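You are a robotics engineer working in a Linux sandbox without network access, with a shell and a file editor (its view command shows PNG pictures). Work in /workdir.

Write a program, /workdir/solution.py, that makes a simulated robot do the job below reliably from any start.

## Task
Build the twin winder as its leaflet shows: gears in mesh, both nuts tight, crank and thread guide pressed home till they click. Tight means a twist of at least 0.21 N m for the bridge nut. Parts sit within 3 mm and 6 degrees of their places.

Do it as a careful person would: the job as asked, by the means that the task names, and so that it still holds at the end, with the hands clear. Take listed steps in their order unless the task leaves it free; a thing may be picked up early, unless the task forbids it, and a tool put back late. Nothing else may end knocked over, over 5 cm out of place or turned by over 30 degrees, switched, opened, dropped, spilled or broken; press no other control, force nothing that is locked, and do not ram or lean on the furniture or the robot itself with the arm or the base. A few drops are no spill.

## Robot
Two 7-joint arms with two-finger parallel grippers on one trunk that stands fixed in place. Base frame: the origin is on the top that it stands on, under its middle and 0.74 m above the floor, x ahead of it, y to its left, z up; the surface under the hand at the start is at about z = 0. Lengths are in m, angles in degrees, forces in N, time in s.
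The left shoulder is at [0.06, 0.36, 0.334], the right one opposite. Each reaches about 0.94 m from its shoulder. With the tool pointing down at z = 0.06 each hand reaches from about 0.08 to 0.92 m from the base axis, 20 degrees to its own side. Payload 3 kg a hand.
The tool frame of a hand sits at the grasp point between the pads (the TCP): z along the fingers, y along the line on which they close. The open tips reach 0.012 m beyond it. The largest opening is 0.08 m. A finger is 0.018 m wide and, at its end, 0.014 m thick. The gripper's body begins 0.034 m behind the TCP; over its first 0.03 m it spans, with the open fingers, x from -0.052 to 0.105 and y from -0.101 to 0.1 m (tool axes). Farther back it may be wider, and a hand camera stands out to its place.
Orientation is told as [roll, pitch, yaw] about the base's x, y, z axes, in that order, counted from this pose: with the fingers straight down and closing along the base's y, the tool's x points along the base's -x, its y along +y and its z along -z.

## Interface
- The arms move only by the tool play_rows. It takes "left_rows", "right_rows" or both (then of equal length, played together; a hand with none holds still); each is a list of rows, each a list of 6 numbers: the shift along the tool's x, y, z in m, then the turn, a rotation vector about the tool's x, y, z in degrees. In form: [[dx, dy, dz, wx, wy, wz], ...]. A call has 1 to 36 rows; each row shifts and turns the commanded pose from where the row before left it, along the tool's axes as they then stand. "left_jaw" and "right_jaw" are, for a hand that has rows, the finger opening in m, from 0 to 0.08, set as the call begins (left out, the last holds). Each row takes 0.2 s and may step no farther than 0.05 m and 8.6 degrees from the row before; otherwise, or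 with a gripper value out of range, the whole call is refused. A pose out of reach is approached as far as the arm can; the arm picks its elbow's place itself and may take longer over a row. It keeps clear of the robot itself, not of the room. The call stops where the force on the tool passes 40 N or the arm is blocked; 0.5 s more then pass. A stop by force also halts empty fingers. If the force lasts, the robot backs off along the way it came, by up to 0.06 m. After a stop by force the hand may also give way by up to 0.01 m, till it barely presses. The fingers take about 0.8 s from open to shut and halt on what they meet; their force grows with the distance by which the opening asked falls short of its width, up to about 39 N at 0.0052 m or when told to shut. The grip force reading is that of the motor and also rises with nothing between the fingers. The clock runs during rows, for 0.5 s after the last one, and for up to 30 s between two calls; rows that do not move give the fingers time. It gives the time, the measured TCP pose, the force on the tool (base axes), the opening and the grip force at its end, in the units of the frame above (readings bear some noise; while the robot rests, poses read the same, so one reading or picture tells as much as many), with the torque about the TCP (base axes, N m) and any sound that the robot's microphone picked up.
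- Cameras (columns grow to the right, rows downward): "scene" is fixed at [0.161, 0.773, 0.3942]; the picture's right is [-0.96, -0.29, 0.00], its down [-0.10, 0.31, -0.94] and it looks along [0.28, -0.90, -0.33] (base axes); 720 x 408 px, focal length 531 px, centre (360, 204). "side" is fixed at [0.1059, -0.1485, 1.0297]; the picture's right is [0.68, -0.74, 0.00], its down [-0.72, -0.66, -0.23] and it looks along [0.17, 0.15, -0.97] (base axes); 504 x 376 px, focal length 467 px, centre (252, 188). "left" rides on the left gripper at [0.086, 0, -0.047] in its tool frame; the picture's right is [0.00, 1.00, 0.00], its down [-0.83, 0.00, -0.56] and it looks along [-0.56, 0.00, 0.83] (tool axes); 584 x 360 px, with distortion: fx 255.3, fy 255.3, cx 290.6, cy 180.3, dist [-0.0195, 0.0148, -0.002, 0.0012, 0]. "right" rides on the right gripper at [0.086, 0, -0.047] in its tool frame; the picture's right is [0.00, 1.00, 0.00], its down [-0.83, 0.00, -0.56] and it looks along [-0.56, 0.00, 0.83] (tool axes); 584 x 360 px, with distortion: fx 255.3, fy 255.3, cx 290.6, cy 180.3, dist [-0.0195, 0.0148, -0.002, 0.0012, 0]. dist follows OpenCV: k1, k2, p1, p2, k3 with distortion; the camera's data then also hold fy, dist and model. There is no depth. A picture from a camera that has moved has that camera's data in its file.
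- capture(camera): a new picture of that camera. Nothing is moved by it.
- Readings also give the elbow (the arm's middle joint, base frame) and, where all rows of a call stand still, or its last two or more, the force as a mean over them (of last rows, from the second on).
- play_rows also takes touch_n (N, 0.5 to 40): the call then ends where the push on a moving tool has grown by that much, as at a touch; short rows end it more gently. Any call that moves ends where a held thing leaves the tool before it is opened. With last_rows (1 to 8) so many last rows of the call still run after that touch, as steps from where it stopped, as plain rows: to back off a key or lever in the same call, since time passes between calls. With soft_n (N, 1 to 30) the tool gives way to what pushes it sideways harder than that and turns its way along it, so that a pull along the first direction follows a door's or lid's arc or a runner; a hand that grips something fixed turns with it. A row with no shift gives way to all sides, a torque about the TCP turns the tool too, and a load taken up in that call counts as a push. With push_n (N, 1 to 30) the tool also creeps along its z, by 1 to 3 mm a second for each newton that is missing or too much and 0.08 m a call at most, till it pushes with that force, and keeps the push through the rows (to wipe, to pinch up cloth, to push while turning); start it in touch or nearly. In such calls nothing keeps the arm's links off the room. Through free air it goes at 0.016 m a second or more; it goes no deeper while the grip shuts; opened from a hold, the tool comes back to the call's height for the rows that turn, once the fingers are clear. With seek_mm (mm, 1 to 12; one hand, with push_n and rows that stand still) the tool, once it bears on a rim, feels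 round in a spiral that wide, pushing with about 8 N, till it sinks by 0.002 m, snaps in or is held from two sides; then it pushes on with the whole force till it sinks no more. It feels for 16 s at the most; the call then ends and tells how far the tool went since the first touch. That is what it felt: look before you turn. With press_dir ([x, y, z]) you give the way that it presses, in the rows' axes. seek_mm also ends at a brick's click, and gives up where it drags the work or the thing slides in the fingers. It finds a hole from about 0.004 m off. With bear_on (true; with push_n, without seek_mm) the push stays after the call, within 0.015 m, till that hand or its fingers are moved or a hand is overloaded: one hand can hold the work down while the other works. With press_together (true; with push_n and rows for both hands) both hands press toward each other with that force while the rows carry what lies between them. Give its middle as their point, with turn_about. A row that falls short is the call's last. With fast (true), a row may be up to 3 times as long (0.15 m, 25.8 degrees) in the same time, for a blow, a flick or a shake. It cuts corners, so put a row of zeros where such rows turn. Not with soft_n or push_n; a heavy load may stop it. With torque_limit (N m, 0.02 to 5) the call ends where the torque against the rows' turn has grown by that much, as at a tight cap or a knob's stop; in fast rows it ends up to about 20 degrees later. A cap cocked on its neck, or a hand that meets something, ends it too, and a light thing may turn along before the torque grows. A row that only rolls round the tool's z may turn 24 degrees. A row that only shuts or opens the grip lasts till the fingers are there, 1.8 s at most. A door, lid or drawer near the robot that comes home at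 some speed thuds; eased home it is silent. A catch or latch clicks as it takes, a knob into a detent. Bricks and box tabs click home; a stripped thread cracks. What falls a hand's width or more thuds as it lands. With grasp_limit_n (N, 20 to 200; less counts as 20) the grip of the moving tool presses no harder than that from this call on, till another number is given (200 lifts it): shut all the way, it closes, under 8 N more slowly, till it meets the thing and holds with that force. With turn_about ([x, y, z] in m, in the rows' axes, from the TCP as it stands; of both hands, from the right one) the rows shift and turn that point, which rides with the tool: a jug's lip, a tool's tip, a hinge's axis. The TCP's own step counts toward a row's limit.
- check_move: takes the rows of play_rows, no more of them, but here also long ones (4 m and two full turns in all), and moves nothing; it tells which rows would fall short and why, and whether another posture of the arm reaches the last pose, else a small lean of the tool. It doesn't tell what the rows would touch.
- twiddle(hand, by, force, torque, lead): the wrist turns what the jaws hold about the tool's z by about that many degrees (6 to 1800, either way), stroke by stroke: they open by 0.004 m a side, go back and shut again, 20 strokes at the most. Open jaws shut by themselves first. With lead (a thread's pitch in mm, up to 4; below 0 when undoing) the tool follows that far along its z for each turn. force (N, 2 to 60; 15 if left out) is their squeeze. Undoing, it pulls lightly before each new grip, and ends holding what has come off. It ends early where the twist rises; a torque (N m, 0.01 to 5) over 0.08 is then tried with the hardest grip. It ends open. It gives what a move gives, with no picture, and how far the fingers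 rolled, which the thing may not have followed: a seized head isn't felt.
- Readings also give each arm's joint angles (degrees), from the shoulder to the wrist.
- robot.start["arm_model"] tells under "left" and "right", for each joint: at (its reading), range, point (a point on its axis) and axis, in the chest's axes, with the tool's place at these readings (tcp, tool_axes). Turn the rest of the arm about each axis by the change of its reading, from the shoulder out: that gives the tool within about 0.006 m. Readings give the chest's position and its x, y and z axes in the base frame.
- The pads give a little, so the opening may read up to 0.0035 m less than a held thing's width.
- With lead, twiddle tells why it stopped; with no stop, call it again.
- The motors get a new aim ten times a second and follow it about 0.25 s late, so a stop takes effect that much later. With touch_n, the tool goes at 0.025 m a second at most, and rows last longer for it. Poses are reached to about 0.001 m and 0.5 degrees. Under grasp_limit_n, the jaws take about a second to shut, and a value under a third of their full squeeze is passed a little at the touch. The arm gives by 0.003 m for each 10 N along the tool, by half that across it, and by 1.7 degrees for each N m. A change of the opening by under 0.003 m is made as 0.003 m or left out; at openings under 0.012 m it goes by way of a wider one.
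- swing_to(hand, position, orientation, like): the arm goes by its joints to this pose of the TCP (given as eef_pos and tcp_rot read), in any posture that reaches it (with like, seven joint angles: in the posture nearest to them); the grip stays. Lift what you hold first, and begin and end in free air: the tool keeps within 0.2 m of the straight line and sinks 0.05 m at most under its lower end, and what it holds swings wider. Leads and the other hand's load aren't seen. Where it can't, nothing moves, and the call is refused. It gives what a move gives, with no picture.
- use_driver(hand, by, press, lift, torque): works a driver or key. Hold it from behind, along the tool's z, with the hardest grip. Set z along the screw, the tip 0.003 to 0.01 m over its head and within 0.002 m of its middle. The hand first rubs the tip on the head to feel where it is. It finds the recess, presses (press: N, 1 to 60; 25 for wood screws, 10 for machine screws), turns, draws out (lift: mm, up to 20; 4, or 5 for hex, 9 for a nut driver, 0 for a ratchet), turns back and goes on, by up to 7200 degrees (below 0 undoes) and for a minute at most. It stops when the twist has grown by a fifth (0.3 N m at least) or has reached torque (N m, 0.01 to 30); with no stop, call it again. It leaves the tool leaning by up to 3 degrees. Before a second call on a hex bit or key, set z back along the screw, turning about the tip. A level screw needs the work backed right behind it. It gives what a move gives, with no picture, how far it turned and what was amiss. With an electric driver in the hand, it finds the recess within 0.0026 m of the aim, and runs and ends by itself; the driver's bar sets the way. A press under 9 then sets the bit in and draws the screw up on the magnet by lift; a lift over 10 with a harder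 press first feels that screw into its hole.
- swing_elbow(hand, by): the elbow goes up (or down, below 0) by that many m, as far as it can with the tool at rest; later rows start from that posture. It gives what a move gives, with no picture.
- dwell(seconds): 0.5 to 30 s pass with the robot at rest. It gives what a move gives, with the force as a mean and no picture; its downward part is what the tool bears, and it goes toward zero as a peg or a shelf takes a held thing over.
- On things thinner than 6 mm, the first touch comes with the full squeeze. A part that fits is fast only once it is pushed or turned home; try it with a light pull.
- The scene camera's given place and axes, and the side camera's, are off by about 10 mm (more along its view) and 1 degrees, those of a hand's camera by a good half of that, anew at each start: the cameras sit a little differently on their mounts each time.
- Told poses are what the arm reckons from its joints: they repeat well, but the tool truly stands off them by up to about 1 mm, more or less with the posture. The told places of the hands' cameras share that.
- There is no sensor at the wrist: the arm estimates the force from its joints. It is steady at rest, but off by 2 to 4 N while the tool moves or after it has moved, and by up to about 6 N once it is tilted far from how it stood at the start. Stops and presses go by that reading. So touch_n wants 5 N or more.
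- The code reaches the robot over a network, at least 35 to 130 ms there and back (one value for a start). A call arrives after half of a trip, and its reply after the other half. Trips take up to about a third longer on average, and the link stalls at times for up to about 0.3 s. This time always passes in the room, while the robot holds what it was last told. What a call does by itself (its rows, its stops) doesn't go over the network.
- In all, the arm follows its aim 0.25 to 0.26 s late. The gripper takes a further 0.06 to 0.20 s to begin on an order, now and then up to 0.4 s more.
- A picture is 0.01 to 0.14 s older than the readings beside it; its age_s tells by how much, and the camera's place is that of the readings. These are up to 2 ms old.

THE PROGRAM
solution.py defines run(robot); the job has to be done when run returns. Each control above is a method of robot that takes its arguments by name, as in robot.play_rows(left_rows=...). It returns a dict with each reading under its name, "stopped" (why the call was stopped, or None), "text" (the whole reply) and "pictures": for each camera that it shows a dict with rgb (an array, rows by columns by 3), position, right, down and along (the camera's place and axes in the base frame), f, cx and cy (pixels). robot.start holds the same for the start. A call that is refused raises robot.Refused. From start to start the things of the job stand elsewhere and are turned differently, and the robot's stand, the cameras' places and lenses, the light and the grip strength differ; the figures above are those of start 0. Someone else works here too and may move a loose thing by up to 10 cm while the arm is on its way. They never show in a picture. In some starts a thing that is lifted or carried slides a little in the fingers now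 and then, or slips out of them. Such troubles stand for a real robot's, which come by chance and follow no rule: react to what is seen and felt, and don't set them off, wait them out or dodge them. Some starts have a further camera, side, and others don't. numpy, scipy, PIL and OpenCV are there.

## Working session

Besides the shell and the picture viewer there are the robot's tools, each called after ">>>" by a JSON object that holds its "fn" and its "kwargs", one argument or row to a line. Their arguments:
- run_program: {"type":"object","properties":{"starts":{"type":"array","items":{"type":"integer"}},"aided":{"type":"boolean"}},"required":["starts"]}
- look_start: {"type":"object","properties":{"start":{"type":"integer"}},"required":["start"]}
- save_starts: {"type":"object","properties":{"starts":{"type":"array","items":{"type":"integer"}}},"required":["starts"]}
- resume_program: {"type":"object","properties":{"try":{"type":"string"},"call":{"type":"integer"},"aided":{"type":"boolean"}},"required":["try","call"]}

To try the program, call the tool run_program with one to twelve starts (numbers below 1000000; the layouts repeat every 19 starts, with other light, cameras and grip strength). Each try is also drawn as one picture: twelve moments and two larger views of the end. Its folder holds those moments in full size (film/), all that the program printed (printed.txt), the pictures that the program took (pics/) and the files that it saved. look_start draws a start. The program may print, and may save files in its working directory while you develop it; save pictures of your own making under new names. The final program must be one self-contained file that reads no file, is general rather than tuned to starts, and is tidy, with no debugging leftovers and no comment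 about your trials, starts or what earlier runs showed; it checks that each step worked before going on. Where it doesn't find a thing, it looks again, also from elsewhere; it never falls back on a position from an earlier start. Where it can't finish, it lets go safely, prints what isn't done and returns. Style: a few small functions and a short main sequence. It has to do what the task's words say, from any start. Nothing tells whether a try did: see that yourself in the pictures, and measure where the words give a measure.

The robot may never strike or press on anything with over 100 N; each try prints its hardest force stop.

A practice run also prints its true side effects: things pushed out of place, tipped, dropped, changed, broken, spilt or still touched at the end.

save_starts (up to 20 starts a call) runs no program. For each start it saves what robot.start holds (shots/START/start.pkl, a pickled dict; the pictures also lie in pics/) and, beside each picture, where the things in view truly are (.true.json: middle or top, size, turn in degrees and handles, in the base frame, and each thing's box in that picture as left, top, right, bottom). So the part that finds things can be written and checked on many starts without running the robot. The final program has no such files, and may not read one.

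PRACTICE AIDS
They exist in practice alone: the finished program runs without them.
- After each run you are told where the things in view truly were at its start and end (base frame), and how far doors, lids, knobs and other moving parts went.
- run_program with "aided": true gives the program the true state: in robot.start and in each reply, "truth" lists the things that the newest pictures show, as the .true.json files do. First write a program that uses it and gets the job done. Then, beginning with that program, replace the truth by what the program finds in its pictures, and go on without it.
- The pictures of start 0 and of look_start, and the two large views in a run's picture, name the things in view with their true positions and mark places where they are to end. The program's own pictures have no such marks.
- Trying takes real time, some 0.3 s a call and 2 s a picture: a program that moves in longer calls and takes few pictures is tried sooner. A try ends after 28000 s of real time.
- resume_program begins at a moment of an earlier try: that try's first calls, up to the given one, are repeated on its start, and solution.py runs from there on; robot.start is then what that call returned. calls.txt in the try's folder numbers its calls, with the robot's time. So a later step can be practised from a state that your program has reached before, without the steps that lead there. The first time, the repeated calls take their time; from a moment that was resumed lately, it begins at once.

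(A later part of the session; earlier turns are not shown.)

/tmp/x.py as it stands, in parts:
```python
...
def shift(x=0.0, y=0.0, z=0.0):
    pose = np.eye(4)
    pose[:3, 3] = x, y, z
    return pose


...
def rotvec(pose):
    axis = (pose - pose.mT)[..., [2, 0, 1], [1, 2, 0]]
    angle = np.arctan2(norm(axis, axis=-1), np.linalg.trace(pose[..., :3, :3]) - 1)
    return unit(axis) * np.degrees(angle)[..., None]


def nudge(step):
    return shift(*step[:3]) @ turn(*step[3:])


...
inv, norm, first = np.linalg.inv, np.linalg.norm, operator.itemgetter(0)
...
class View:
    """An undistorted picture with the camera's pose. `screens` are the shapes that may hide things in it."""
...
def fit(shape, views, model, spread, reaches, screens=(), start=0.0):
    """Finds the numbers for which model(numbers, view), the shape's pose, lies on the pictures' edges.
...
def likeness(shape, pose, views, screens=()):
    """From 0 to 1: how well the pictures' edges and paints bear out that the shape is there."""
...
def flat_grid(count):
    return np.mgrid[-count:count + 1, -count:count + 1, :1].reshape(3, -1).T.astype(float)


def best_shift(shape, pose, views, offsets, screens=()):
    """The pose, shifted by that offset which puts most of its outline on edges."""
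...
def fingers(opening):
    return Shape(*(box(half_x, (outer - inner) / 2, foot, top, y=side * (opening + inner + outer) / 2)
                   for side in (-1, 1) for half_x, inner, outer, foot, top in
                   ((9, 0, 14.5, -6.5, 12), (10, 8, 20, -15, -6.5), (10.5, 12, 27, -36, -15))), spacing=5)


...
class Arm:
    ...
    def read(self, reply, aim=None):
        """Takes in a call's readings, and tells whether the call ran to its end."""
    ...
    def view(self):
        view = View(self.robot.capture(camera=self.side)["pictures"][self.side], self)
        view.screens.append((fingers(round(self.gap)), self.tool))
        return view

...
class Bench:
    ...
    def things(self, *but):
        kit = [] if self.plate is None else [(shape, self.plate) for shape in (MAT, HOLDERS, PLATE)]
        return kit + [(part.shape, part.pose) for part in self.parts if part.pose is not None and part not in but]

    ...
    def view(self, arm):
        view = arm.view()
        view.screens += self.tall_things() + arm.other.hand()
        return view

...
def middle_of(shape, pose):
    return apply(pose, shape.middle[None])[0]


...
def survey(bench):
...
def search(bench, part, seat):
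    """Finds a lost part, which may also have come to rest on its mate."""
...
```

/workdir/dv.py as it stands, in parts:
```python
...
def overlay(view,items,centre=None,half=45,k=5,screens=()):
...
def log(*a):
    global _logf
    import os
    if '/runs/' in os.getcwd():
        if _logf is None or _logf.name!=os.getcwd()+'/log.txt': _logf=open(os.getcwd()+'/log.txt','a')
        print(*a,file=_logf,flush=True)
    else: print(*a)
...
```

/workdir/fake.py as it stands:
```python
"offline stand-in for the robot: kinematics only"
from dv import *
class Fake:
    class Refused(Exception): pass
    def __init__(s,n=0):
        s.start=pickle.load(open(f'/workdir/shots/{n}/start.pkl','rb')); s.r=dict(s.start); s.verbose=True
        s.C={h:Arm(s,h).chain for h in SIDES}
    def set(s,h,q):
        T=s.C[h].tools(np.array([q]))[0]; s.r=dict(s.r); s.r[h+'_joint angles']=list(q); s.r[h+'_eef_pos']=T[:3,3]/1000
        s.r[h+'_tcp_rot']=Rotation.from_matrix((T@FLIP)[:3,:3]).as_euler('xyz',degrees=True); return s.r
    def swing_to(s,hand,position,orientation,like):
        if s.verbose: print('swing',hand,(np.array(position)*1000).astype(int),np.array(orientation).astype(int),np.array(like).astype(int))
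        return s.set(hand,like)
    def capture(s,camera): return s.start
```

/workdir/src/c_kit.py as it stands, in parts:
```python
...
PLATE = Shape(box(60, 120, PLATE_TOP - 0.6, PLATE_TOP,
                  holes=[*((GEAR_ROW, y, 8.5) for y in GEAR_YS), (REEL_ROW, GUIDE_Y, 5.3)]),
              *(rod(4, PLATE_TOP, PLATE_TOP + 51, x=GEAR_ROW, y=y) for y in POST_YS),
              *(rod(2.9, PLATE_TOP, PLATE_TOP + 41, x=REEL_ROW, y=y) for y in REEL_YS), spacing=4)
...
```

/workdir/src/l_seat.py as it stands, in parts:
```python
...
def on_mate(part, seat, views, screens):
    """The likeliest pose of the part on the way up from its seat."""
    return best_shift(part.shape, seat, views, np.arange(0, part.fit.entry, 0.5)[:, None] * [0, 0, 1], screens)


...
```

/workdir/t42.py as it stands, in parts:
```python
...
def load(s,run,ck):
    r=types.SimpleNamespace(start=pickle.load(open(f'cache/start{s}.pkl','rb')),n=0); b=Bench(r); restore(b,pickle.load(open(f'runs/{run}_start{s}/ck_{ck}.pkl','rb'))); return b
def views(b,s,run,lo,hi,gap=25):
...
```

```bash
cd /workdir && cat > t52.py <<'E'
import glob,re,collections
for d in sorted(glob.glob('runs/0[34][0-9]_start*')):
    try: T=open(d+'/log.txt').read()
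    except: continue
    if not re.search(r'0(34|44)_',d): continue
    for seg in re.finditer(r'(.*?)== CHECKPOINT (\d+) ([\w ]+)',T,re.S):
        body,ck,kind=seg.groups()
        seq=[]
        for l in body.split('\n'):
            if l.startswith('  want'): seq.append('|')
            m=re.match(r'  (height|pressed) (\S+)',l)
            if m: seq.append(('P' if m[1]=='pressed' else '')+m[2])
        if len([s for s in seq if s[0]!='P'])>2 or len([s for s in seq if s[0]=='P'])>1: print(d[5:],ck,kind,' '.join(seq)[:170])
E
python3 t52.py
```

```text
034_start35 156 bush | 8.9 | 0.5 P0.8
034_start35 175 bush | 4.7 -0.6 P0.6
034_start36 93 bush | 6.9 3.2 P0.2
034_start36 113 bush | 7.0 0.1 P0.4
034_start36 132 bush | 6.2 2.8 P0.0
034_start36 151 bush | 7.1 -0.1 P0.0
034_start36 249 big gear | 8.2 7.8 7.7 7.9 7.6 7.2 | 7.8 7.7 8.1 7.4 7.5 6.7 | 0.1
034_start36 443 red reel | 11.7 -0.1 P0.4
034_start36 479 green reel | 35.5 19.1 P-0.3
034_start39 105 bush | 9.8 | 0.5 P0.4
034_start39 142 bush | 6.5 -0.7 P0.6
034_start39 171 bush | 9.3 | 10.1 | -0.1 P0.3
034_start39 269 spacer | 50.6 | 23.3 3.1 P0.7
034_start39 304 bar | 8.0 0.3
034_start40 92 bush | 7.6 2.1 P1.2
034_start40 111 bush | 6.1 0.1 P1.2
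034_start40 130 bush | 5.3 -0.1 P1.1
034_start40 213 big gear | 1.7 1.7
034_start40 275 spacer | 50.8 | -0.1 P0.8
034_start40 404 guide | 8.8 | 0.3 P0.8
034_start40 432 red reel | 43.9 | 44.0 | 2.1 2.1 P0.6
034_start40 454 green reel | 20.1 3.1 P0.6
034_start40 539 crank | 10.2 | 10.2 | 1.6 P1.4
034_start41 95 bush | 9.5 | -0.1 P0.8
034_start41 132 bush | 6.7 2.5 P0.5
034_start41 151 bush | 5.5 1.1 P0.4
034_start41 202 spindle gear | 11.3 -0.2
034_start41 261 spacer | 50.7 | 0.0 P0.3
034_start41 535 guide | 8.6 | 8.6 | 8.7 | 8.5 | 8.5 | 8.5 | 8.7 | 8.4 | 8.3 | 8.3 | 8.3 | 8.2 | 8.3 | 8.2 | 8.1 | 0.7 P0.4
034_start42 118 bush | 9.5 | 10.3 | 2.3 -0.3 P0.8
034_start42 137 bush | 7.7 2.8 P0.5
034_start42 156 bush | 4.9 -1.4 P0.6
034_start42 222 big gear | 1.1 1.1
034_start42 353 nut | 10.9 | 9.7 | 11.0 | 10.9 | 11.0 | 6.0 P0.9
034_start43 114 bush | 6.4 0.3 P0.3
034_start43 155 bush | 9.8 | 7.7 -0.8 P-0.0
034_start43 251 spacer | 50.1 | 51.7 | -0.6 P1.3
034_start43 426 guide | 7.8 | 0.4 P0.2
034_start43 492 green reel | 39.8 | 41.4 | 0.1 P0.1
034_start44 97 bush | 6.2 0.8 P0.6
034_start44 134 bush | 6.3 0.8 P1.1
034_start44 274 big gear | 14.3 | 14.5 | 14.6 | 14.6 | 14.6 | 14.5 | 12.5 0.6
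034_start44 296 spacer | 13.0 -0.4 P0.6
034_start44 331 bar | 26.8 18.3 0.4
034_start44 471 red reel | 43.3 | 43.6 | 14.0 3.3 P0.5
034_start45 135 bush | 9.4 | 9.1 | -0.1 P0.2
034_start45 154 bush | 6.3 0.1 P0.4
034_start45 261 spacer | 11.4 1.4 P0.3
034_start46 299 spacer | 49.5 | -0.6 P1.1
034_start46 717 crank | 9.1 | 0.7 P0.9
034_start47 92 bush | 6.6 1.0 P0.3
034_start47 111 bush | 6.4 -0.3 P0.5
034_start47 135 bush | 5.9 0.4 P0.3
034_start49 278 idler gear | 7.6 0.4
044_start52 92 bush | 5.8 -0.6 P1.4
044_start52 132 bush | 9.4 | -0.5 P1.3
044_start52 152 bush | 8.4 0.8 0.9 P1.2
044_start52 240 big gear | 7.5 8.0 8.6 8.5 0.8
044_start52 272 spacer | 50.7 | 51.0 | 16.0 0.4 P0.8
044_start52 298 spacer | 51.0 | 51.9 | 0.4 P0.6
044_start52 464 green reel | 40.0 | 41.3 | -0.1 P0.8
044_start53 124 bush | 9.1 | 8.9 | 8.6 | 8.5 2.8 -1.2 P0.5
044_start53 145 bush | 7.6 3.4 1.7 -0.1 P0.5
044_start53 250 big gear | 8.9 8.7 8.9 8.8 8.3 8.1 8.0 7.6 7.7 7.5 | 14.8 | 1.2 1.1 1.2 1.2 1.2
044_start53 432 red reel | 3.9 -0.1 P0.2
044_start54 101 bush | 7.0 2.0 2.0 2.0 2.0 P4.0 P3.1
044_start54 125 bush | 6.3 1.3 1.3 1.3 1.3 P3.6 P2.9
044_start54 149 bush | 2.1 2.0 2.0 2.0 2.0 P2.7 P2.8
044_start54 173 bush | 1.6 1.5 1.5 1.5 1.5 P2.8 P2.9
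044_start54 265 spacer | 11.3 -0.7 P2.6 P2.8
044_start54 286 spacer | -0.1 P3.1 P3.0
044_start54 304 bar | 10.9 10.6 10.4 0.3
044_start54 341 nut | 6.9 P2.6 P2.5
044_start54 378 nut | 6.9 P2.7 P2.7
044_start54 422 guide | 9.1 | 9.3 | 2.1 P2.9
044_start54 447 red reel | -1.0 P2.6 P2.9
044_start54 470 green reel | 0.9 0.7 P0.3
044_start54 513 green bobbin | -0.9 P2.4 P2.1
044_start55 128 bush | 6.5 -0.2 P0.6
044_start55 148 bush | 8.0 1.4 0.5 P0.5
044_start55 261 spacer | 52.2 | -0.3 P0.6
044_start55 302 bar | 26.1 16.6 4.2 0.1
044_start55 405 guide | 11.1 | 7.4 -0.2 P0.8
044_start55 464 green reel | 0.8 0.7 P0.5
044_start55 505 green bobbin | 0.8 0.7 P0.7
044_start62 98 bush | 7.8 4.4 2.7 0.4 P1.3
044_start62 120 bush | 6.4 4.6 2.9 1.3 -0.0 P1.5
044_start62 157 bush | 6.3 -0.3 P0.7
044_start62 196 idler gear | 1.0 1.0 1.0
044_start62 393 spindle gear | 7.9 7.4 7.0 7.0 7.0 6.8 6.7 6.6 6.5 6.7 | 7.0 7.1 6.8 7.1 7.0 6.8 6.6 6.6 6.5 6.6 | 6.5 6.5 6.7 6.6 6.5 6.2 6.3 6.3 6.4 6.3 | 6.5 6.6 6.6 6.7 6.8 6.4 6.4 6.4 6.5 6.4 | 
044_start62 487 bar | 12.3 12.3 12.3 12.4 12.2 12.2 | 12.5 12.5 12.5 12.5 12.4 12.4 | 26.4 25.2 20.9 0.5
044_start62 539 nut | 11.7 | 12.4 | 13.1 | 11.2 | 6.5 P0.5
044_start63 95 bush | 8.8 | -0.4 P1.6
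044_start63 119 bush | 9.1 | 7.2 3.0 0.0 P2.1
044_start63 145 bush | 6.3 2.7 0.1 P2.1
044_start63 165 bush | 6.2 1.8 0.5 P2.2
044_start63 246 big gear | 1.6 1.5 1.2
044_start63 310 bar | 26.0 21.5 21.3 21.1 21.1 21.1 | 4.7 -1.0
044_start64 122 bush | 8.8 | 9.9 | 8.7 | 8.4 0.1 P0.5
044_start64 143 bush | 8.1 3.8 1.2 -0.8 P1.0
044_start64 252 spacer | 6.7 0.4 P0.6
044_start65 94 bush | 6.2 0.9 -0.8 P0.8
044_start65 113 bush | 6.4 0.6 P1.2
044_start65 132 bush | 6.6 -0.7 P0.4
044_start65 152 bush | 6.6 2.7 -0.5 P0.6
044_start65 203 spindle gear | 10.7 -0.2
044_start65 247 spacer | 51.0 | 0.2 P0.8
044_start65 356 nut | 12.1 | 13.6 | 10.8 | 11.1 | 10.8 | 5.8 P0.6
044_start66 92 bush | 6.5 -0.6 P1.3
044_start66 159 bush | 9.7 | 7.7 2.7 0.3 P2.7 P1.8
044_start66 175 spindle gear | 11.1 0.1
044_start66 258 big gear | 0.8 0.8 0.7
044_start66 469 red reel | 42.6 | 40.6 | -3.1 P1.1
044_start66 489 green reel | 7.9 -0.2 P0.9
044_start66 546 crank | 3.7 2.4 P1.5
044_start67 96 bush | 3.4 -0.4 P3.7 P0.9
044_start67 133 bush | 6.2 -0.2 P0.9
044_start67 155 bush | 9.5 | 0.0 P1.3
044_start67 273 idler gear | 6.9 6.9 7.2 7.0 6.6 6.1 6.1 5.8 5.9 5.8 | 6.5 5.6 5.9 5.6 5.5 5.1 5.0 4.5 4.4 4.3 | 12.7 | 12.8 | 12.5 | 12.3 11.9 11.9 11.9 11.7 11.8 | 17.8 | 11.2 8.8 8.6 8.7 8.5 8.6
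044_start68 99 bush | 1.0 1.2 1.2 1.2 1.2 P1.2
044_start68 140 bush | 9.6 | 5.8 0.3 P1.8
044_start68 364 spacer | 17.0 0.1 P1.2
044_start68 532 red reel | 42.3 | 39.6 | -0.0 P1.3
044_start68 559 green reel | 39.3 15.9 -0.4 P1.3
044_start68 712 crank | 9.9 | 1.8 P1.6
```

```bash
cd /workdir && for s in 52 53 54 55 62 63 64 65 66 67 68; do echo "== $s"; grep -E '^(mount|plate)' runs/044_start$s/log.txt; python3 - <<E
import re
T=open('runs/044_start$s/log.txt').read().split('\n')
d={'l':[],'r':[]}
for i,l in enumerate(T):
    if l.startswith('  pressed'):
        d[re.search(r'play_ (\w)',T[i-1])[1]].append(l.split()[1])
for k in d: print(k,' '.join(d[k]))
E
done; cat src/i_survey.py
```

```text
== 52
mount [ 0.42 -1.78  7.75  0.33  0.54 -0.2 ] [0.   0.   0.65]
mount [-1.95 -4.72  7.29 -0.31  0.67 -0.19] [0.4  0.62 0.92]
plate [340.04 -19.08   0.     0.     0.     0.3 ]
l 0.8 0.6 0.7 0.5 0.9 0.5 0.8 0.3 0.3 0.7
r 1.4 1.1 1.3 1.2
== 53
mount [-4.03 -2.08 -5.25  0.55  0.15  0.5 ] [0.   0.   0.06]
mount [ 2.53  1.17  4.61  0.11  0.42 -0.32] [-0.88 -0.22 -0.2 ]
plate [339.19 -20.29   0.     0.     0.     0.18]
l 0.2 0.3 0.1 0.2 0.4 0.2 -0.4 -0.1
r 0.5 0.5 0.5 0.6 0.3 0.9
== 54
mount [  1.42   1.15 -14.14   0.07  -0.12  -0.41] [0.   0.   1.35]
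mount [ 3.86  6.59 -0.82 -0.14 -0.27  0.84] [ 0.67 -0.23  0.08]
plate [290.76 -70.21   0.     0.     0.     0.15]
l 4.0 3.1 3.6 2.9 2.7 2.8 2.8 2.9 2.6 2.8 3.1 3.0 2.6 2.5 2.7 2.7 2.9 2.6 2.9 2.0 2.4 2.1
r 0.3 0.9
== 55
mount [ 6.49 -2.52  5.53  0.13 -0.4   0.47] [0.   0.   0.82]
mount [ 9.45 -1.64 -2.84  0.33 -0.13  0.04] [0.32 0.14 0.54]
plate [290.03  29.82   0.     0.     0.     0.11]
l 1.2 1.1 1.3 0.7 0.7
r 0.8 0.6 0.5 0.6 0.6 0.6 0.8 0.5 1.0
== 62
mount [ 2.43 -0.13  8.7  -0.32 -0.43  0.01] [0.   0.   0.29]
mount [-5.44 -0.81 -6.39  0.11 -0.07 -0.08] [ 0.32 -0.23  0.74]
plate [ 290.42 -120.51    0.      0.      0.      0.16]
l 1.3 1.5 0.6 0.7 0.7 0.8 0.5 0.7 0.7 0.5 0.6 0.3 0.6 0.8
r 
== 63
mount [-2.42  6.25 -0.74 -0.28  0.33 -0.38] [ 0.    0.   -0.82]
mount [-2.4  -3.2   0.75 -0.21 -0.18 -0.01] [-0.14 -0.54  1.06]
plate [339.7  -20.32   0.     0.     0.     0.22]
l -0.4 -0.4 -0.4 -0.3 -0.3 -0.4 -0.3 -0.5 -0.6
r 1.6 2.1 2.1 2.2 2.0
== 64
mount [ 2.76 -7.15  2.   -0.48  0.09  0.44] [0.  0.  0.7]
mount [-3.66  3.46  5.51  0.36  0.05  0.25] [-0.5   0.03  0.38]
plate [339.83  30.08   0.     0.     0.     0.19]
l 0.6 0.5 0.5 0.4 -0.1 0.3
r 0.6 0.5 1.0 0.6 0.6 0.6 0.8 0.9
== 65
mount [ 3.06 -1.57 -6.54 -0.17  0.05 -0.23] [0.  0.  0.5]
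mount [ 1.89 -1.51 -2.06  0.29 -0.01  0.22] [-0.17  0.17  0.25]
plate [340.   -19.96   0.     0.     0.     0.15]
l 0.8 0.7 0.6 0.5 0.8 0.7 0.7 0.3 0.1
r 0.8 1.2 0.4 0.6 0.8
== 66
mount [ 4.66 -2.56  0.24 -0.37 -0.31 -0.2 ] [0.   0.   0.83]
mount [  0.43   0.01 -10.16   0.05  -0.19   0.47] [ 0.22 -0.45  0.88]
plate [340.03 -19.52   0.     0.     0.     0.1 ]
l 1.1 1.0 1.0 0.9 1.2 1.1 0.9 0.9 0.7 1.5
r 1.3 1.4 1.3 2.7 1.8
== 67
mount [ 2.85 -0.73  3.73 -0.72 -0.02  0.21] [0.  0.  1.2]
mount [-5.12 -5.13 -5.57 -0.19  0.31 -0.42] [ 0.38 -0.72  0.76]
plate [340.54 -20.62   0.     0.     0.     0.11]
l 2.0 1.9
r 3.7 0.9 0.8 0.9 1.3
== 68
mount [ 0.81 -3.21  4.57 -0.28 -0.1  -0.35] [0.   0.   0.95]
mount [-5.   -3.06 -7.85  0.66  0.61 -0.28] [-0.31 -0.9   0.5 ]
plate [290.06 -70.05   0.     0.     0.     0.1 ]
l 1.2 1.4 1.8 1.4 1.2 1.4 1.2 1.4 1.3 1.3 0.8 0.6 1.6
r 1.0

# ---------------------------------------------------------------- finding the plate and the parts


def blue_patch(view):
    """The mask of the largest blue area."""
    red, _, blue = cv2.split(view.log)
    blueness = blue - red - np.median(blue - red)
    mask = ndimage.binary_opening(blueness > 0.6 * np.percentile(blueness, 99), iterations=2)
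    labels, _ = ndimage.label(mask)
    return ndimage.binary_fill_holes(labels == np.bincount(labels[mask], minlength=2)[1:].argmax() + 1)


def rough_plate(view):
    """Where the blue patch puts the plate, or None if it has not the plate's size."""
    points = view.on_level(np.argwhere(blue_patch(view).T), PLATE_TOP)
    centre, sides, angle = cv2.minAreaRect(points[:, :2].astype(np.float32))
    if np.allclose(sorted(sides), (120, 240), atol=40):
        return shift(*centre) @ turn(z=wrapped(angle + 90 * (sides[0] > sides[1]), 180))
    return None


def find_plate(bench):
    for (x, y), arm in itertools.product(((330, 0), (330, 200), (500, 0), (500, 200)), bench.arms):
        bench.park(arm.other)
        bench.plate = rough_plate(bench.look(arm, (x, y * arm.outward, 0), 450, -60 * arm.outward))
        if bench.plate is not None:
            return
    raise Setback("the base plate is not to be seen")


def mat_colour(views, plate):
    points = np.array([(x, y, MAT_TOP) for x in range(-135, 150, 20) for y in range(-340, 350, 20)])
    points = apply(plate, points[HOLDERS.distance(points) > 15])
    colours = [sample(view.log, view.project(points)[None])[0][view.shows(points)] for view in views]
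    return np.median(np.vstack(colours), 0)


def calibrate(bench, arm):
    """Learns from views of the plate how the arm's camera sits on its mount and how it shows colours."""
    def plate_as_seen(x, view):
        return view.told @ inv(view.told @ nudge(x[:6])) @ level @ nudge(x[6:])

    looks = ((-170, 250, 34), (-140, 230, 10), (-110, 330, 58), (-80, 240, 34), (-50, 230, 8), (-10, 320, 55),
             (25, 230, 12), (70, 250, 34))
    views = [bench.look(arm, bench.plate[:3, 3], distance, bearing * arm.outward, slant)
             for bearing, distance, slant in looks]
    level = shift(*bench.plate[:2, 3]) @ turn(z=yaw_of(bench.plate))
    patches = [view.blurred(np.dstack(3 * [blue_patch(view)]).astype(np.float32))
               for view in views if view.pose[2, 2] > -0.92]
    spread = [5, 5, 15, 0.7, 0.7, 0.7, 20, 20, 1.5, 0.05, 0.05, 3]
    found = fit(PLATE, patches, plate_as_seen, spread, [40, 30, 20, 12, 8])
    found = fit(PLATE, views, plate_as_seen, spread, [10, 8, 6, 5, 4, 3, 3, 2, 2, 2], start=found)
    seen = level @ nudge(found[6:])
    if arm.other.palette is None:
        bench.plate = shift(*seen[:2, 3]) @ turn(z=yaw_of(seen))
    arm.mount_error, arm.told_error = nudge(found[:6]), shift(*(bench.plate - seen)[:3, 3])
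    arm.palette = palette_for(mat_colour(views, bench.plate))
    arm.read(arm.reply)
    for view in views:
        view.correct(arm)
    return views


def tour(bench, arm):
    """Views of the table from all round, as far as this arm gives them."""
    views = []
    for x, y, bearing in ((-130, -100, -150), (-170, -250, -130), (60, -250, -70), (100, 0, -30), (110, 250, 10),
                          (20, 330, 90), (-60, 400, 170), (-150, 200, -170), (-60, 170, -100)):
        point = (bench.plate[0, 3] + x, bench.plate[1, 3] / 2 + y * arm.outward - 30, 0)
        with contextlib.suppress(Setback):
            views.append(bench.look(arm, point, 310, bearing * arm.outward))
    return views


def middle_of(shape, pose):
    return apply(pose, shape.middle[None])[0]


def refit(shape, pose, views, reaches, screens):
    pivot = shift(*middle_of(shape, pose))
    spread = [4, 4, 0.3, 0.1, 0.1, 10] if tilt_of(pose) % 179 < 1.1 else [4, 4, 3, 15, 15, 15]
    found = fit(shape, views, lambda x, _: pivot @ nudge(x) @ inv(pivot) @ pose, spread, reaches, screens)
    return pivot @ nudge(found) @ inv(pivot) @ pose


def settle(shape, pose, views, screens):
    """A resting part's pose, refined on the pictures' edges, after its likeness."""
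    if others := [pose @ turn(z=angle) for angle in shape.near_misses]:
        pose = max(pose, *others, key=lambda other: likeness(shape, other, views[:3], screens))
    pose = refit(shape, pose, views, [3, 2.5, 2, 1.5], screens)
    return likeness(shape, pose, views, screens), pose


def shake_down(shape, pose, views, screens, tries):
    """The best pose that the part settles to from this one and from some near it."""
    random, blurred = np.random.default_rng(0), [view.blurred() for view in views]
    best = settle(shape, pose, views, screens)
    for shake in random.normal(0, [2, 2, 1, 12, 12, 20], (tries, 6)) * (np.arange(tries) > 0)[:, None]:
        pivot = shift(*apply(best[1], shape.centre)[0])
        pose = refit(shape.toothless, pivot @ nudge(shake) @ inv(pivot) @ best[1], blurred, [10, 8, 6, 4], screens)
        best = max(best, settle(shape, pose, views, screens), key=first)
        if not 0.35 < best[0] < 0.7:
            break
    return best


def turns_at(shape, tilt):
    """Sets of ways in which the shape may lie at this tilt, each set going once round the vertical."""
    yaws = range(0, 360 if tilt % 180 or shape.period > 90 else 1, 15 if shape.size < 100 else 4)
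    rolls = range(0, 360 if tilt % 180 and shape.period > 90 else 1, 90)
    return [np.array([turn(z=yaw) @ turn(y=tilt) @ turn(z=roll) for yaw in yaws]) for roll in rolls]


def upturned(shape, pose, cloud):
    """The poses, none or one, in which a round part would rest with its wheel there but its ends swapped."""
    pose = pose @ shift(*shape.centre[0]) @ FLIP @ shift(*-shape.centre[0])
    rise = cloud.rise(apply(pose, shape.rims[:, :3]))
    return [shift(z=rise) @ pose] if abs(rise) < 6 and shape.period < 360 and not shape.reversible else []


def sightings(bench, shape, cloud, views, tilts):
    """For each lump of its paint that nothing known explains: how well the shape fits there, and its pose."""
    for place in cloud.lumps(shape.paints[0], min(shape.radius[0], 25)):
        close, known = closest_views(views, place, 6), bench.around(place, 70)
        astray = MAT.distance(apply(inv(bench.plate), place[None]))[0] > 160 or place[2] > 72
        if astray or len(close) < 2 or bench.around(place, 2):
            continue
        guesses = [cloud.best_pose(shape, place, turns) for tilt in tilts for turns in turns_at(shape, tilt)]
        found = []
        for _, pose in sorted((guess for guess in guesses if guess[0] > 0.22), key=first)[-4:]:
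            offsets = 1.5 * flat_grid(4 + int(min(shape.radius[0], 30) / 3.5))
            offsets[:, 2] = cloud.rise(apply(pose, shape.rims[:, :3]) + offsets[:, None])
            smooth = close if shape.toothless is shape else map(View.blurred, close)
            pose = best_shift(shape.toothless, pose, smooth, offsets, known)
            found += [shake_down(shape, start, close, known, 1 + 7 * any(tilts))
                      for start in (pose, *upturned(shape, pose, cloud))]
        if found:
            yield max(found, key=first)


def recognise(bench, views):
    """Finds the parts whose poses are not known: those that stand upright first, as most do."""
    cloud, found = PaintCloud(views, bench.ground), []
    for tilts, least in (([0], 0.6), ([25, 45, 70, 90, 105, 120, 145, 180], 0.48)):
        for shape in dict.fromkeys(part.shape for part in bench.parts if part.pose is None):
            found += [(*sighting, shape) for sighting in sightings(bench, shape, cloud, views, tilts)]
        for score, pose, shape in sorted(found, key=first, reverse=True):
            missing = [part for part in bench.parts if part.pose is None and part.shape is shape]
            if missing and score > least and clearance([(shape, pose[None])], bench.things()[3:])[0] > -3:
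                missing[0].pose = pose; missing[0].score = score
    return found


def survey(bench):
    find_plate(bench)
    views = []
    for arm in bench.arms:
        bench.park(arm.other)
        views += calibrate(bench, arm) + tour(bench, arm)
    bar = next(part for part in bench.parts if part.kind == "bar")
    sleepers = bench.plate @ shift(125, 0, 19)
    score, pose = settle(bar.shape, sleepers, closest_views(views, sleepers[:3, 3], 6), [])
    bar.pose = pose if score > 0.6 else None
    recognise(bench, views)
    return views


def look_round(bench, point):
    """Views of the point from all sides, by the arm that is at work or else by the other."""
    views = []
    for arm in sorted(bench.arms, key=Arm.parked):
        if len(views) < 4:
            bench.park(arm.other, shift(*point))
            for bearing in range(-160, 180, 60):
                with contextlib.suppress(Setback):
                    views.append(bench.look(arm, point, 250, bearing * arm.outward, 28))
    return views
```

```bash
cd /workdir && export OMP_NUM_THREADS=1 OPENBLAS_NUM_THREADS=1 && cat > t53.py <<'E'
from harness import *
for s in (54,63,67,52,66):
    D=pickle.load(open(f'runs/044_start{s}/survey.pkl','rb')); S=pickle.load(open(f'cache/survey{s}.pkl','rb'))
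    for a in S['arms']:
        mount,plate,V0=D[a['side']]; V=[]
        for d in V0:
            v=View.__new__(View); v.rgb=d['rgb']; v.lens=d['lens']; v.size=v.rgb.shape[1::-1]; v.told=inv(a['told_error'])@d['told']; v.pose=v.told; v.palette=a['palette']
            v.log=np.log(cv2.GaussianBlur(v.rgb.astype(np.float32),(0,0),.6)+40); v.screens=[(fingers(80),d['screens'][0])]; V.append(v)
        level=plate
        def plate_as_seen(x, view): return view.told @ inv(view.told @ nudge(x[:6])) @ level @ nudge(x[6:])
        for sz in (1.5,0.3,0.05):
            spread = [5, 5, 15, 0.7, 0.7, 0.7, 20, 20, sz, 0.05, 0.05, 3]
            x=fit(PLATE,V[:8],plate_as_seen,spread,[4,3,3,2,2,2],start=np.r_[mount[:3,3],rotvec(mount),-a['told_error'][:3,3],0,0,0])
            seen=level@nudge(x[6:]); te=shift(*(plate-seen)[:3,3])
            W=[copy.copy(v) for v in V]
            for w in W: w.pose=te@w.told@nudge(x[:6])
            dif=np.array([(w.pose-a['told_error']@w.told@mount)[:3,3] for w in W])
            print(s,a['side'],sz,x[:9],'like',round(likeness(PLATE,plate,W[:8]),3),round(likeness(PLATE,plate,W[8:]),3),'dcam',abs(dif).max(0))
E
python3 t53.py
```

```text
54 left 1.5 [  1.42   1.15 -14.13   0.08  -0.12  -0.41  -0.     0.    -1.36] like 0.663 0.57 dcam [0.01 0.01 0.  ]
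54 left 0.3 [  1.5    1.   -14.75  -0.05  -0.14  -0.43   0.01   0.03  -0.47] like 0.656 0.553 dcam [0.53 0.51 0.69]
54 left 0.05 [  1.53   0.89 -15.1   -0.12  -0.15  -0.39   0.01   0.02  -0.02] like 0.649 0.55 dcam [0.85 0.83 1.06]
54 right 1.5 [ 3.86  6.59 -0.83 -0.15 -0.27  0.84 -0.67  0.23 -0.07] like 0.635 0.739 dcam [0.02 0.01 0.01]
54 right 0.3 [ 3.88  6.56 -0.85 -0.15 -0.27  0.84 -0.68  0.23 -0.04] like 0.631 0.736 dcam [0.05 0.05 0.05]
54 right 0.05 [ 3.87  6.57 -0.88 -0.16 -0.27  0.84 -0.67  0.24 -0.  ] like 0.631 0.735 dcam [0.07 0.07 0.07]
63 left 1.5 [-2.43  6.26 -0.74 -0.27  0.33 -0.38  0.   -0.    0.82] like 0.64 0.527 dcam [0.02 0.01 0.01]
63 left 0.3 [-2.44  6.32 -0.41 -0.21  0.34 -0.37 -0.01 -0.01  0.31] like 0.638 0.541 dcam [0.27 0.28 0.39]
63 left 0.05 [-2.45  6.35 -0.21 -0.16  0.34 -0.36 -0.02 -0.02  0.01] like 0.636 0.547 dcam [0.43 0.44 0.61]
63 right 1.5 [-2.39 -3.19  0.74 -0.21 -0.18 -0.01  0.14  0.53 -1.05] like 0.566 0.714 dcam [0.02 0.02 0.  ]
63 right 0.3 [-2.4  -3.18  0.21 -0.29 -0.18  0.01  0.16  0.55 -0.35] like 0.562 0.705 dcam [0.37 0.44 0.41]
63 right 0.05 [-2.42 -3.21  0.01 -0.33 -0.17  0.01  0.18  0.53 -0.01] like 0.558 0.699 dcam [0.53 0.59 0.67]
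67 left 1.5 [ 2.85 -0.73  3.73 -0.72 -0.02  0.21  0.   -0.   -1.19] like 0.586 0.524 dcam [0.   0.01 0.  ]
67 left 0.3 [ 2.88 -0.68  3.15 -0.8  -0.03  0.2   0.03 -0.02 -0.41] like 0.589 0.519 dcam [0.37 0.45 0.44]
67 left 0.05 [ 2.86 -0.66  2.88 -0.84 -0.02  0.2   0.05 -0.03 -0.01] like 0.584 0.514 dcam [0.55 0.68 0.68]
67 right 1.5 [-5.15 -5.11 -5.57 -0.19  0.32 -0.43 -0.38  0.72 -0.76] like 0.637 0.717 dcam [0.04 0.04 0.02]
67 right 0.3 [-5.15 -5.13 -5.89 -0.25  0.32 -0.4  -0.37  0.75 -0.29] like 0.629 0.717 dcam [0.23 0.27 0.3 ]
67 right 0.05 [-5.16 -5.14 -6.07 -0.28  0.33 -0.39 -0.36  0.76 -0.01] like 0.626 0.715 dcam [0.36 0.43 0.49]
52 left 1.5 [ 0.41 -1.79  7.75  0.33  0.54 -0.2  -0.   -0.   -0.65] like 0.64 0.565 dcam [0.01 0.01 0.01]
52 left 0.3 [ 0.44 -1.83  7.46  0.28  0.54 -0.22 -0.   -0.01 -0.29] like 0.636 0.566 dcam [0.24 0.25 0.25]
52 left 0.05 [ 0.45 -1.86  7.26  0.24  0.53 -0.22 -0.   -0.01 -0.01] like 0.633 0.563 dcam [0.41 0.43 0.45]
52 right 1.5 [-1.94 -4.74  7.31 -0.31  0.67 -0.19 -0.4  -0.61 -0.92] like 0.583 0.647 dcam [0.02 0.02 0.02]
52 right 0.3 [-2.03 -4.73  6.87 -0.37  0.69 -0.18 -0.39 -0.61 -0.33] like 0.582 0.663 dcam [0.32 0.32 0.36]
52 right 0.05 [-2.05 -4.73  6.64 -0.41  0.7  -0.17 -0.38 -0.61 -0.01] like 0.58 0.673 dcam [0.48 0.49 0.57]
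66 left 1.5 [ 4.67 -2.56  0.25 -0.37 -0.31 -0.2   0.    0.   -0.84] like 0.644 0.597 dcam [0.01 0.01 0.01]
66 left 0.3 [ 4.68 -2.55 -0.11 -0.42 -0.31 -0.19  0.02  0.01 -0.34] like 0.644 0.594 dcam [0.23 0.26 0.29]
66 left 0.05 [ 4.68 -2.54 -0.35 -0.46 -0.31 -0.19  0.02  0.01 -0.01] like 0.644 0.591 dcam [0.4  0.45 0.49]
66 right 1.5 [  0.44   0.01 -10.16   0.05  -0.2    0.47  -0.22   0.45  -0.87] like 0.601 0.657 dcam [0.01 0.02 0.  ]
66 right 0.3 [  0.33   0.08 -10.63   0.01  -0.17   0.45  -0.2    0.47  -0.3 ] like 0.602 0.648 dcam [0.3  0.33 0.27]
66 right 0.05 [  0.3    0.04 -10.83  -0.03  -0.17   0.45  -0.2    0.47  -0.01] like 0.598 0.65 dcam [0.48 0.5  0.48]
```

```bash
cd /workdir && cat > t54.py <<'E'
import glob,re,collections,numpy as np
K=collections.defaultdict(list)
for d in sorted(glob.glob('runs/0[234][0-9]_start*')):
    if not re.search(r'0(26|34|44)_',d): continue
    T=open(d+'/log.txt').read()
    for seg in re.finditer(r'(.*?)== CHECKPOINT (\d+) ([\w ]+)',T,re.S):
        body,ck,kind=seg.groups()
        L=[float(l.split()[-1]) for l in body.split('\n') if l.startswith('  hand')]
        K[kind]+=L[:1]
        if len(L)>2 and max(L)-min(L)>.12: print(d[5:],ck,kind,L,body.count('SETBACK'))
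for k,v in K.items(): print(k,len(v),np.percentile(v,[0,5,25,50,100]).round(2))
E
python3 t54.py
```

```text
026_start26 677 crank [0.7, 0.59, 0.56] 1
026_start27 543 guide [0.68, 0.46, 0.47, 0.49, 0.56, 0.43, 0.49, 0.53, 0.54, 0.48, 0.51, 0.49, 0.45, 0.5, 0.49, 0.49, 0.5] 1
026_start28 288 spacer [0.35, 0.36, 0.58] 0
026_start31 412 red reel [0.73, 0.28, 0.54, 0.43, 0.43] 0
026_start34 295 spacer [0.69, 0.67, 0.55] 0
026_start37 648 guide [0.36, 0.75, 0.44, 0.37, 0.29, 0.41, 0.34, 0.28, 0.27, 0.26, 0.3, 0.28, 0.28, 0.25, 0.26, 0.25, 0.28, 0.66, 0.44, 0.4, 0.41, 0.34, 0.34, 0.36, 0.28, 0.27, 0.26, 0.28, 0.3, 0.26, 0.28, 0.3, 0.33, 0.65, 0.35] 3
034_start40 404 guide [0.73, 0.56, 0.59] 0
034_start40 539 crank [0.58, 0.28, 0.29, 0.29] 0
034_start41 535 guide [0.53, 0.52, 0.48, 0.49, 0.49, 0.5, 0.47, 0.45, 0.47, 0.46, 0.48, 0.44, 0.45, 0.45, 0.47, 0.44, 0.64] 1
034_start43 492 green reel [0.55, 0.36, 0.36, 0.37] 0
034_start44 471 red reel [0.69, 0.38, 0.37, 0.37] 0
034_start46 299 spacer [0.38, 0.55, 0.6] 1
034_start46 717 crank [0.3, 0.66, 0.59] 3
044_start53 250 big gear [0.59, 0.4, 0.53] 0
044_start54 422 guide [0.71, 0.56, 0.51, 0.52] 0
044_start62 539 nut [0.72, 0.72, 0.69, 0.56, 0.62] 0
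044_start62 807 crank [0.35, 0.56, 0.32] 1
044_start67 273 idler gear [0.57, 0.55, 0.57, 0.6, 0.58, 0.48, 0.51, 0.34, 0.46, 0.41] 0
044_start68 532 red reel [0.8, 0.37, 0.37, 0.36] 0
044_start68 712 crank [0.62, 0.33, 0.36] 2
bush 135 [0.5  0.61 0.67 0.7  0.81]
spindle gear 66 [0.51 0.57 0.63 0.66 0.76]
idler gear 33 [0.35 0.39 0.55 0.61 0.77]
big gear 33 [0.34 0.34 0.5  0.6  0.78]
spacer 66 [0.28 0.3  0.34 0.38 0.83]
bar 31 [0.63 0.67 0.72 0.76 0.82]
nut 62 [0.48 0.58 0.71 0.73 0.84]
guide 30 [0.27 0.33 0.43 0.56 0.76]
red reel 30 [0.29 0.33 0.36 0.41 0.8 ]
green reel 30 [0.27 0.28 0.34 0.42 0.84]
red bobbin 30 [0.42 0.48 0.55 0.59 0.69]
green bobbin 30 [0.34 0.35 0.41 0.6  0.77]
crank 30 [0.3  0.33 0.5  0.58 0.74]
```

```bash
cd /workdir && ls runs/044_start67/pics | grep png | tr '\n' ' ' | cut -c1-900; echo; ls runs/044_start67/pics | grep -c png; grep -c capture runs/044_start67/log.txt; for r in runs/0{26,34,44}_start*; do echo -n "$(basename $r):$(ls $r/pics 2>/dev/null| grep -c png)/$(grep -c capture $r/log.txt) "; done; echo; grep -n -B22 'CHECKPOINT 273' runs/044_start67/log.txt | cut -c1-200; df -h /workdir | tail -1
```

```text
000_left.png 000_right.png 000_scene.png 000_side.png 005_left.png 007_left.png 010_left.png 012_left.png 015_left.png 017_left.png 020_left.png 022_left.png 024_left.png 027_left.png 029_left.png 031_left.png 034_left.png 036_left.png 038_left.png 041_left.png 043_left.png 045_left.png 051_right.png 053_right.png 056_right.png 058_right.png 060_right.png 063_right.png 065_right.png 068_right.png 071_right.png 073_right.png 075_right.png 078_right.png 080_right.png 082_right.png 085_right.png 087_right.png 089_right.png 093_right.png 095_right.png 103_right.png 119_right.png 121_right.png 128_right.png 139_right.png 141_right.png 148_right.png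 161_right.png 163_right.png 169_right.png 174_right.png 185_right.png 187_right.png 194_right.png 199_right.png 203_right.png 206_right.png 213_right.png 232_right.png 250_right.png 254_right.png 258_right.png 263_right.png 272_right.png 276_right.

202
198
026_start19:0/126 026_start24:0/191 026_start26:0/140 026_start27:0/133 026_start28:0/124 026_start29:0/107 026_start30:0/68 026_start31:0/150 026_start32:0/127 026_start33:0/174 026_start34:0/142 026_start37:0/183 034_start35:132/128 034_start36:115/111 034_start39:121/117 034_start40:123/119 034_start41:168/164 034_start42:313/309 034_start43:139/135 034_start44:129/125 034_start45:139/135 034_start46:191/187 034_start47:115/111 034_start49:157/153 044_start52:120/116 044_start53:118/114 044_start54:119/115 044_start55:119/115 044_start62:153/149 044_start63:116/112 044_start64:132/128 044_start65:123/119 044_start66:124/120 044_start67:202/198 044_start68:169/165 
418-  height 8.8
419-    #262 t482.8 w1181 play_ r {'push_n': 7} [318.  -41.6  64.7] F [-1.1, 0.2, 3.6] gap 14.8 
420-  height 3.4
421-    #263 t484.2 w1185 play_ r  [317.5 -41.9  87. ] F [-1.0, -1.5, -1.1] gap 14.8 
422-    #264 capture right
423-  free [ 0.16 -0.04 -0.21 -0.02  0.05  0.02]
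424-  hand [-0.03 -0.01 -0.   -0.   -0.02  0.09] 0.41
425-  plate [ 0.03 -0.87 -0.11]
426-  want [317.21 -40.86  61.3 ]
427-    #265 t485.5 w1187 play_ r  [316.8 -41.2  80.2] F [-0.9, -0.4, 0.6] gap 14.8 
428-    #266 t487.4 w1191 play_ r {'touch_n': 6} [316.7 -40.2  69.9] F [-1.1, 0.7, 1.3] gap 14.8 | STOP 6: touch
429-  height 8.6
430-    #267 t488.6 w1193 play_ r  [317.5 -40.2  72. ] F [-2.1, -0.6, -0.1] gap 14.8 
431-    #268 t489.9 w1196 play_ r {'touch_n': 6} [317.6 -39.7  69.8] F [-2.1, -0.1, 1.1] gap 14.8 | STOP 4: touch
432-  height 8.5
433-    #269 t491.2 w1199 play_ r  [317.2 -40.4  71.8] F [-2.1, -1.7, -0.3] gap 14.8 
434-    #270 t493.1 w1206 play_ r {'touch_n': 6} [317.4 -39.7  61.4] F [-0.9, -0.5, 0.5] gap 14.8 | STOP 6: touch
435-  height 0.1
436-    #271 t494.1 w1210 play_ r {'right_jaw': 0.022} [317.3 -39.8  61.2] F [-0.9, -1.2, 0.2] gap 21.6 
437-    #272 t495.9 w1214 play_ r  [320.9 -35.2 174.5] F [-0.2, -0.9, 0.3] gap 21.6 
438-    #273 capture right
439-  seated 0.4 0.5
440:== CHECKPOINT 273 idler gear
/dev/vda        252G  5.5G   76G   7% /
```

```bash
cd /workdir && export OMP_NUM_THREADS=1 OPENBLAS_NUM_THREADS=1 && cat > t51.py <<'E'
from t42 import *
import sys
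def seated_view(run,s,ck):
    b=load(s,run,ck); T=open(f'runs/{run}_start{s}/log.txt').read().split(f'== CHECKPOINT {ck} ')[0]
    k=len(re.findall(r'capture',T)); gap=round(float(re.findall(r'gap ([\d.]+)',T)[-1]))
    fs=[f for f in glob.glob(f'runs/{run}_start{s}/pics/*.png') if not f.split('/')[-1].startswith('000')]
    fs.sort(key=lambda f:int(f.split('/')[-1].split('_')[0]))
    n=int(fs[k-1].split('/')[-1].split('_')[0]); return b,views(b,s,run,n,n,gap)[0],[p for p in b.parts if p.fitted][-1]
if __name__=='__main__':
    ims=[]; R={}
    for d in sorted(glob.glob('runs/0[34]4_start*')):
        run,s=d[5:8],int(d[14:])
        for ck,kind in re.findall(r'CHECKPOINT (\d+) (\w+ gear|bar)',open(d+'/log.txt').read()):
            b,v,p=seated_view(run,s,int(ck)); scr=b.things(p)
            pose=on_mate(p,p.pose,[v],scr); l0=likeness(p.shape,pose,[v],scr)
            x=fit(p.shape,[v],lambda x,_:pose@nudge(x),[1,1,1,3,3,5],[3,2.5,2,1.5],scr); l1=likeness(p.shape,pose@nudge(x),[v],scr)
            sh=(best_shift(p.shape,pose,[v],1.5*flat_grid(7),scr)-pose)[:2,3]
            R.setdefault(kind,[]).append((s,l0,l1,norm(x[3:5]),norm(sh)))
            if kind=='idler gear' and s in(67,63,66,62,54,52): ims.append(overlay(v,[(p.shape,pose)],middle_of(p.shape,p.pose),40,3))
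    for k,v in R.items():
        print(k); v=np.array(v); print(v[np.argsort(v[:,2])[:4]], v.max(0))
    cv2.imwrite('v/a.png',np.hstack(ims)[...,::-1])
E
python3 t51.py
```

```text
spindle gear
[[55.    0.56  0.63  1.22  2.12]
 [55.    0.53  0.65  0.89  1.5 ]
 [63.    0.62  0.67  0.78  0.  ]
 [65.    0.56  0.68  0.73  1.5 ]] [68.    0.8   0.84  1.66  2.12]
idler gear
[[67.    0.41  0.41  0.15  6.71]
 [63.    0.39  0.45  0.74  1.5 ]
 [66.    0.45  0.47  0.81  0.  ]
 [47.    0.5   0.5   0.7   0.  ]] [68.    0.79  0.81  1.69  6.71]
big gear
[[44.    0.64  0.64  0.19  0.  ]
 [55.    0.64  0.68  1.09  0.  ]
 [52.    0.67  0.71  0.7   0.  ]
 [40.    0.66  0.71  0.48  0.  ]] [68.    0.8   0.85  1.69  1.5 ]
bar
[[47.    0.73  0.77  0.49  1.5 ]
 [44.    0.69  0.78  0.58  0.  ]
 [53.    0.65  0.79  0.29  1.5 ]
 [55.    0.69  0.79  0.25  0.  ]] [68.    0.85  0.88  1.85  2.12]
```

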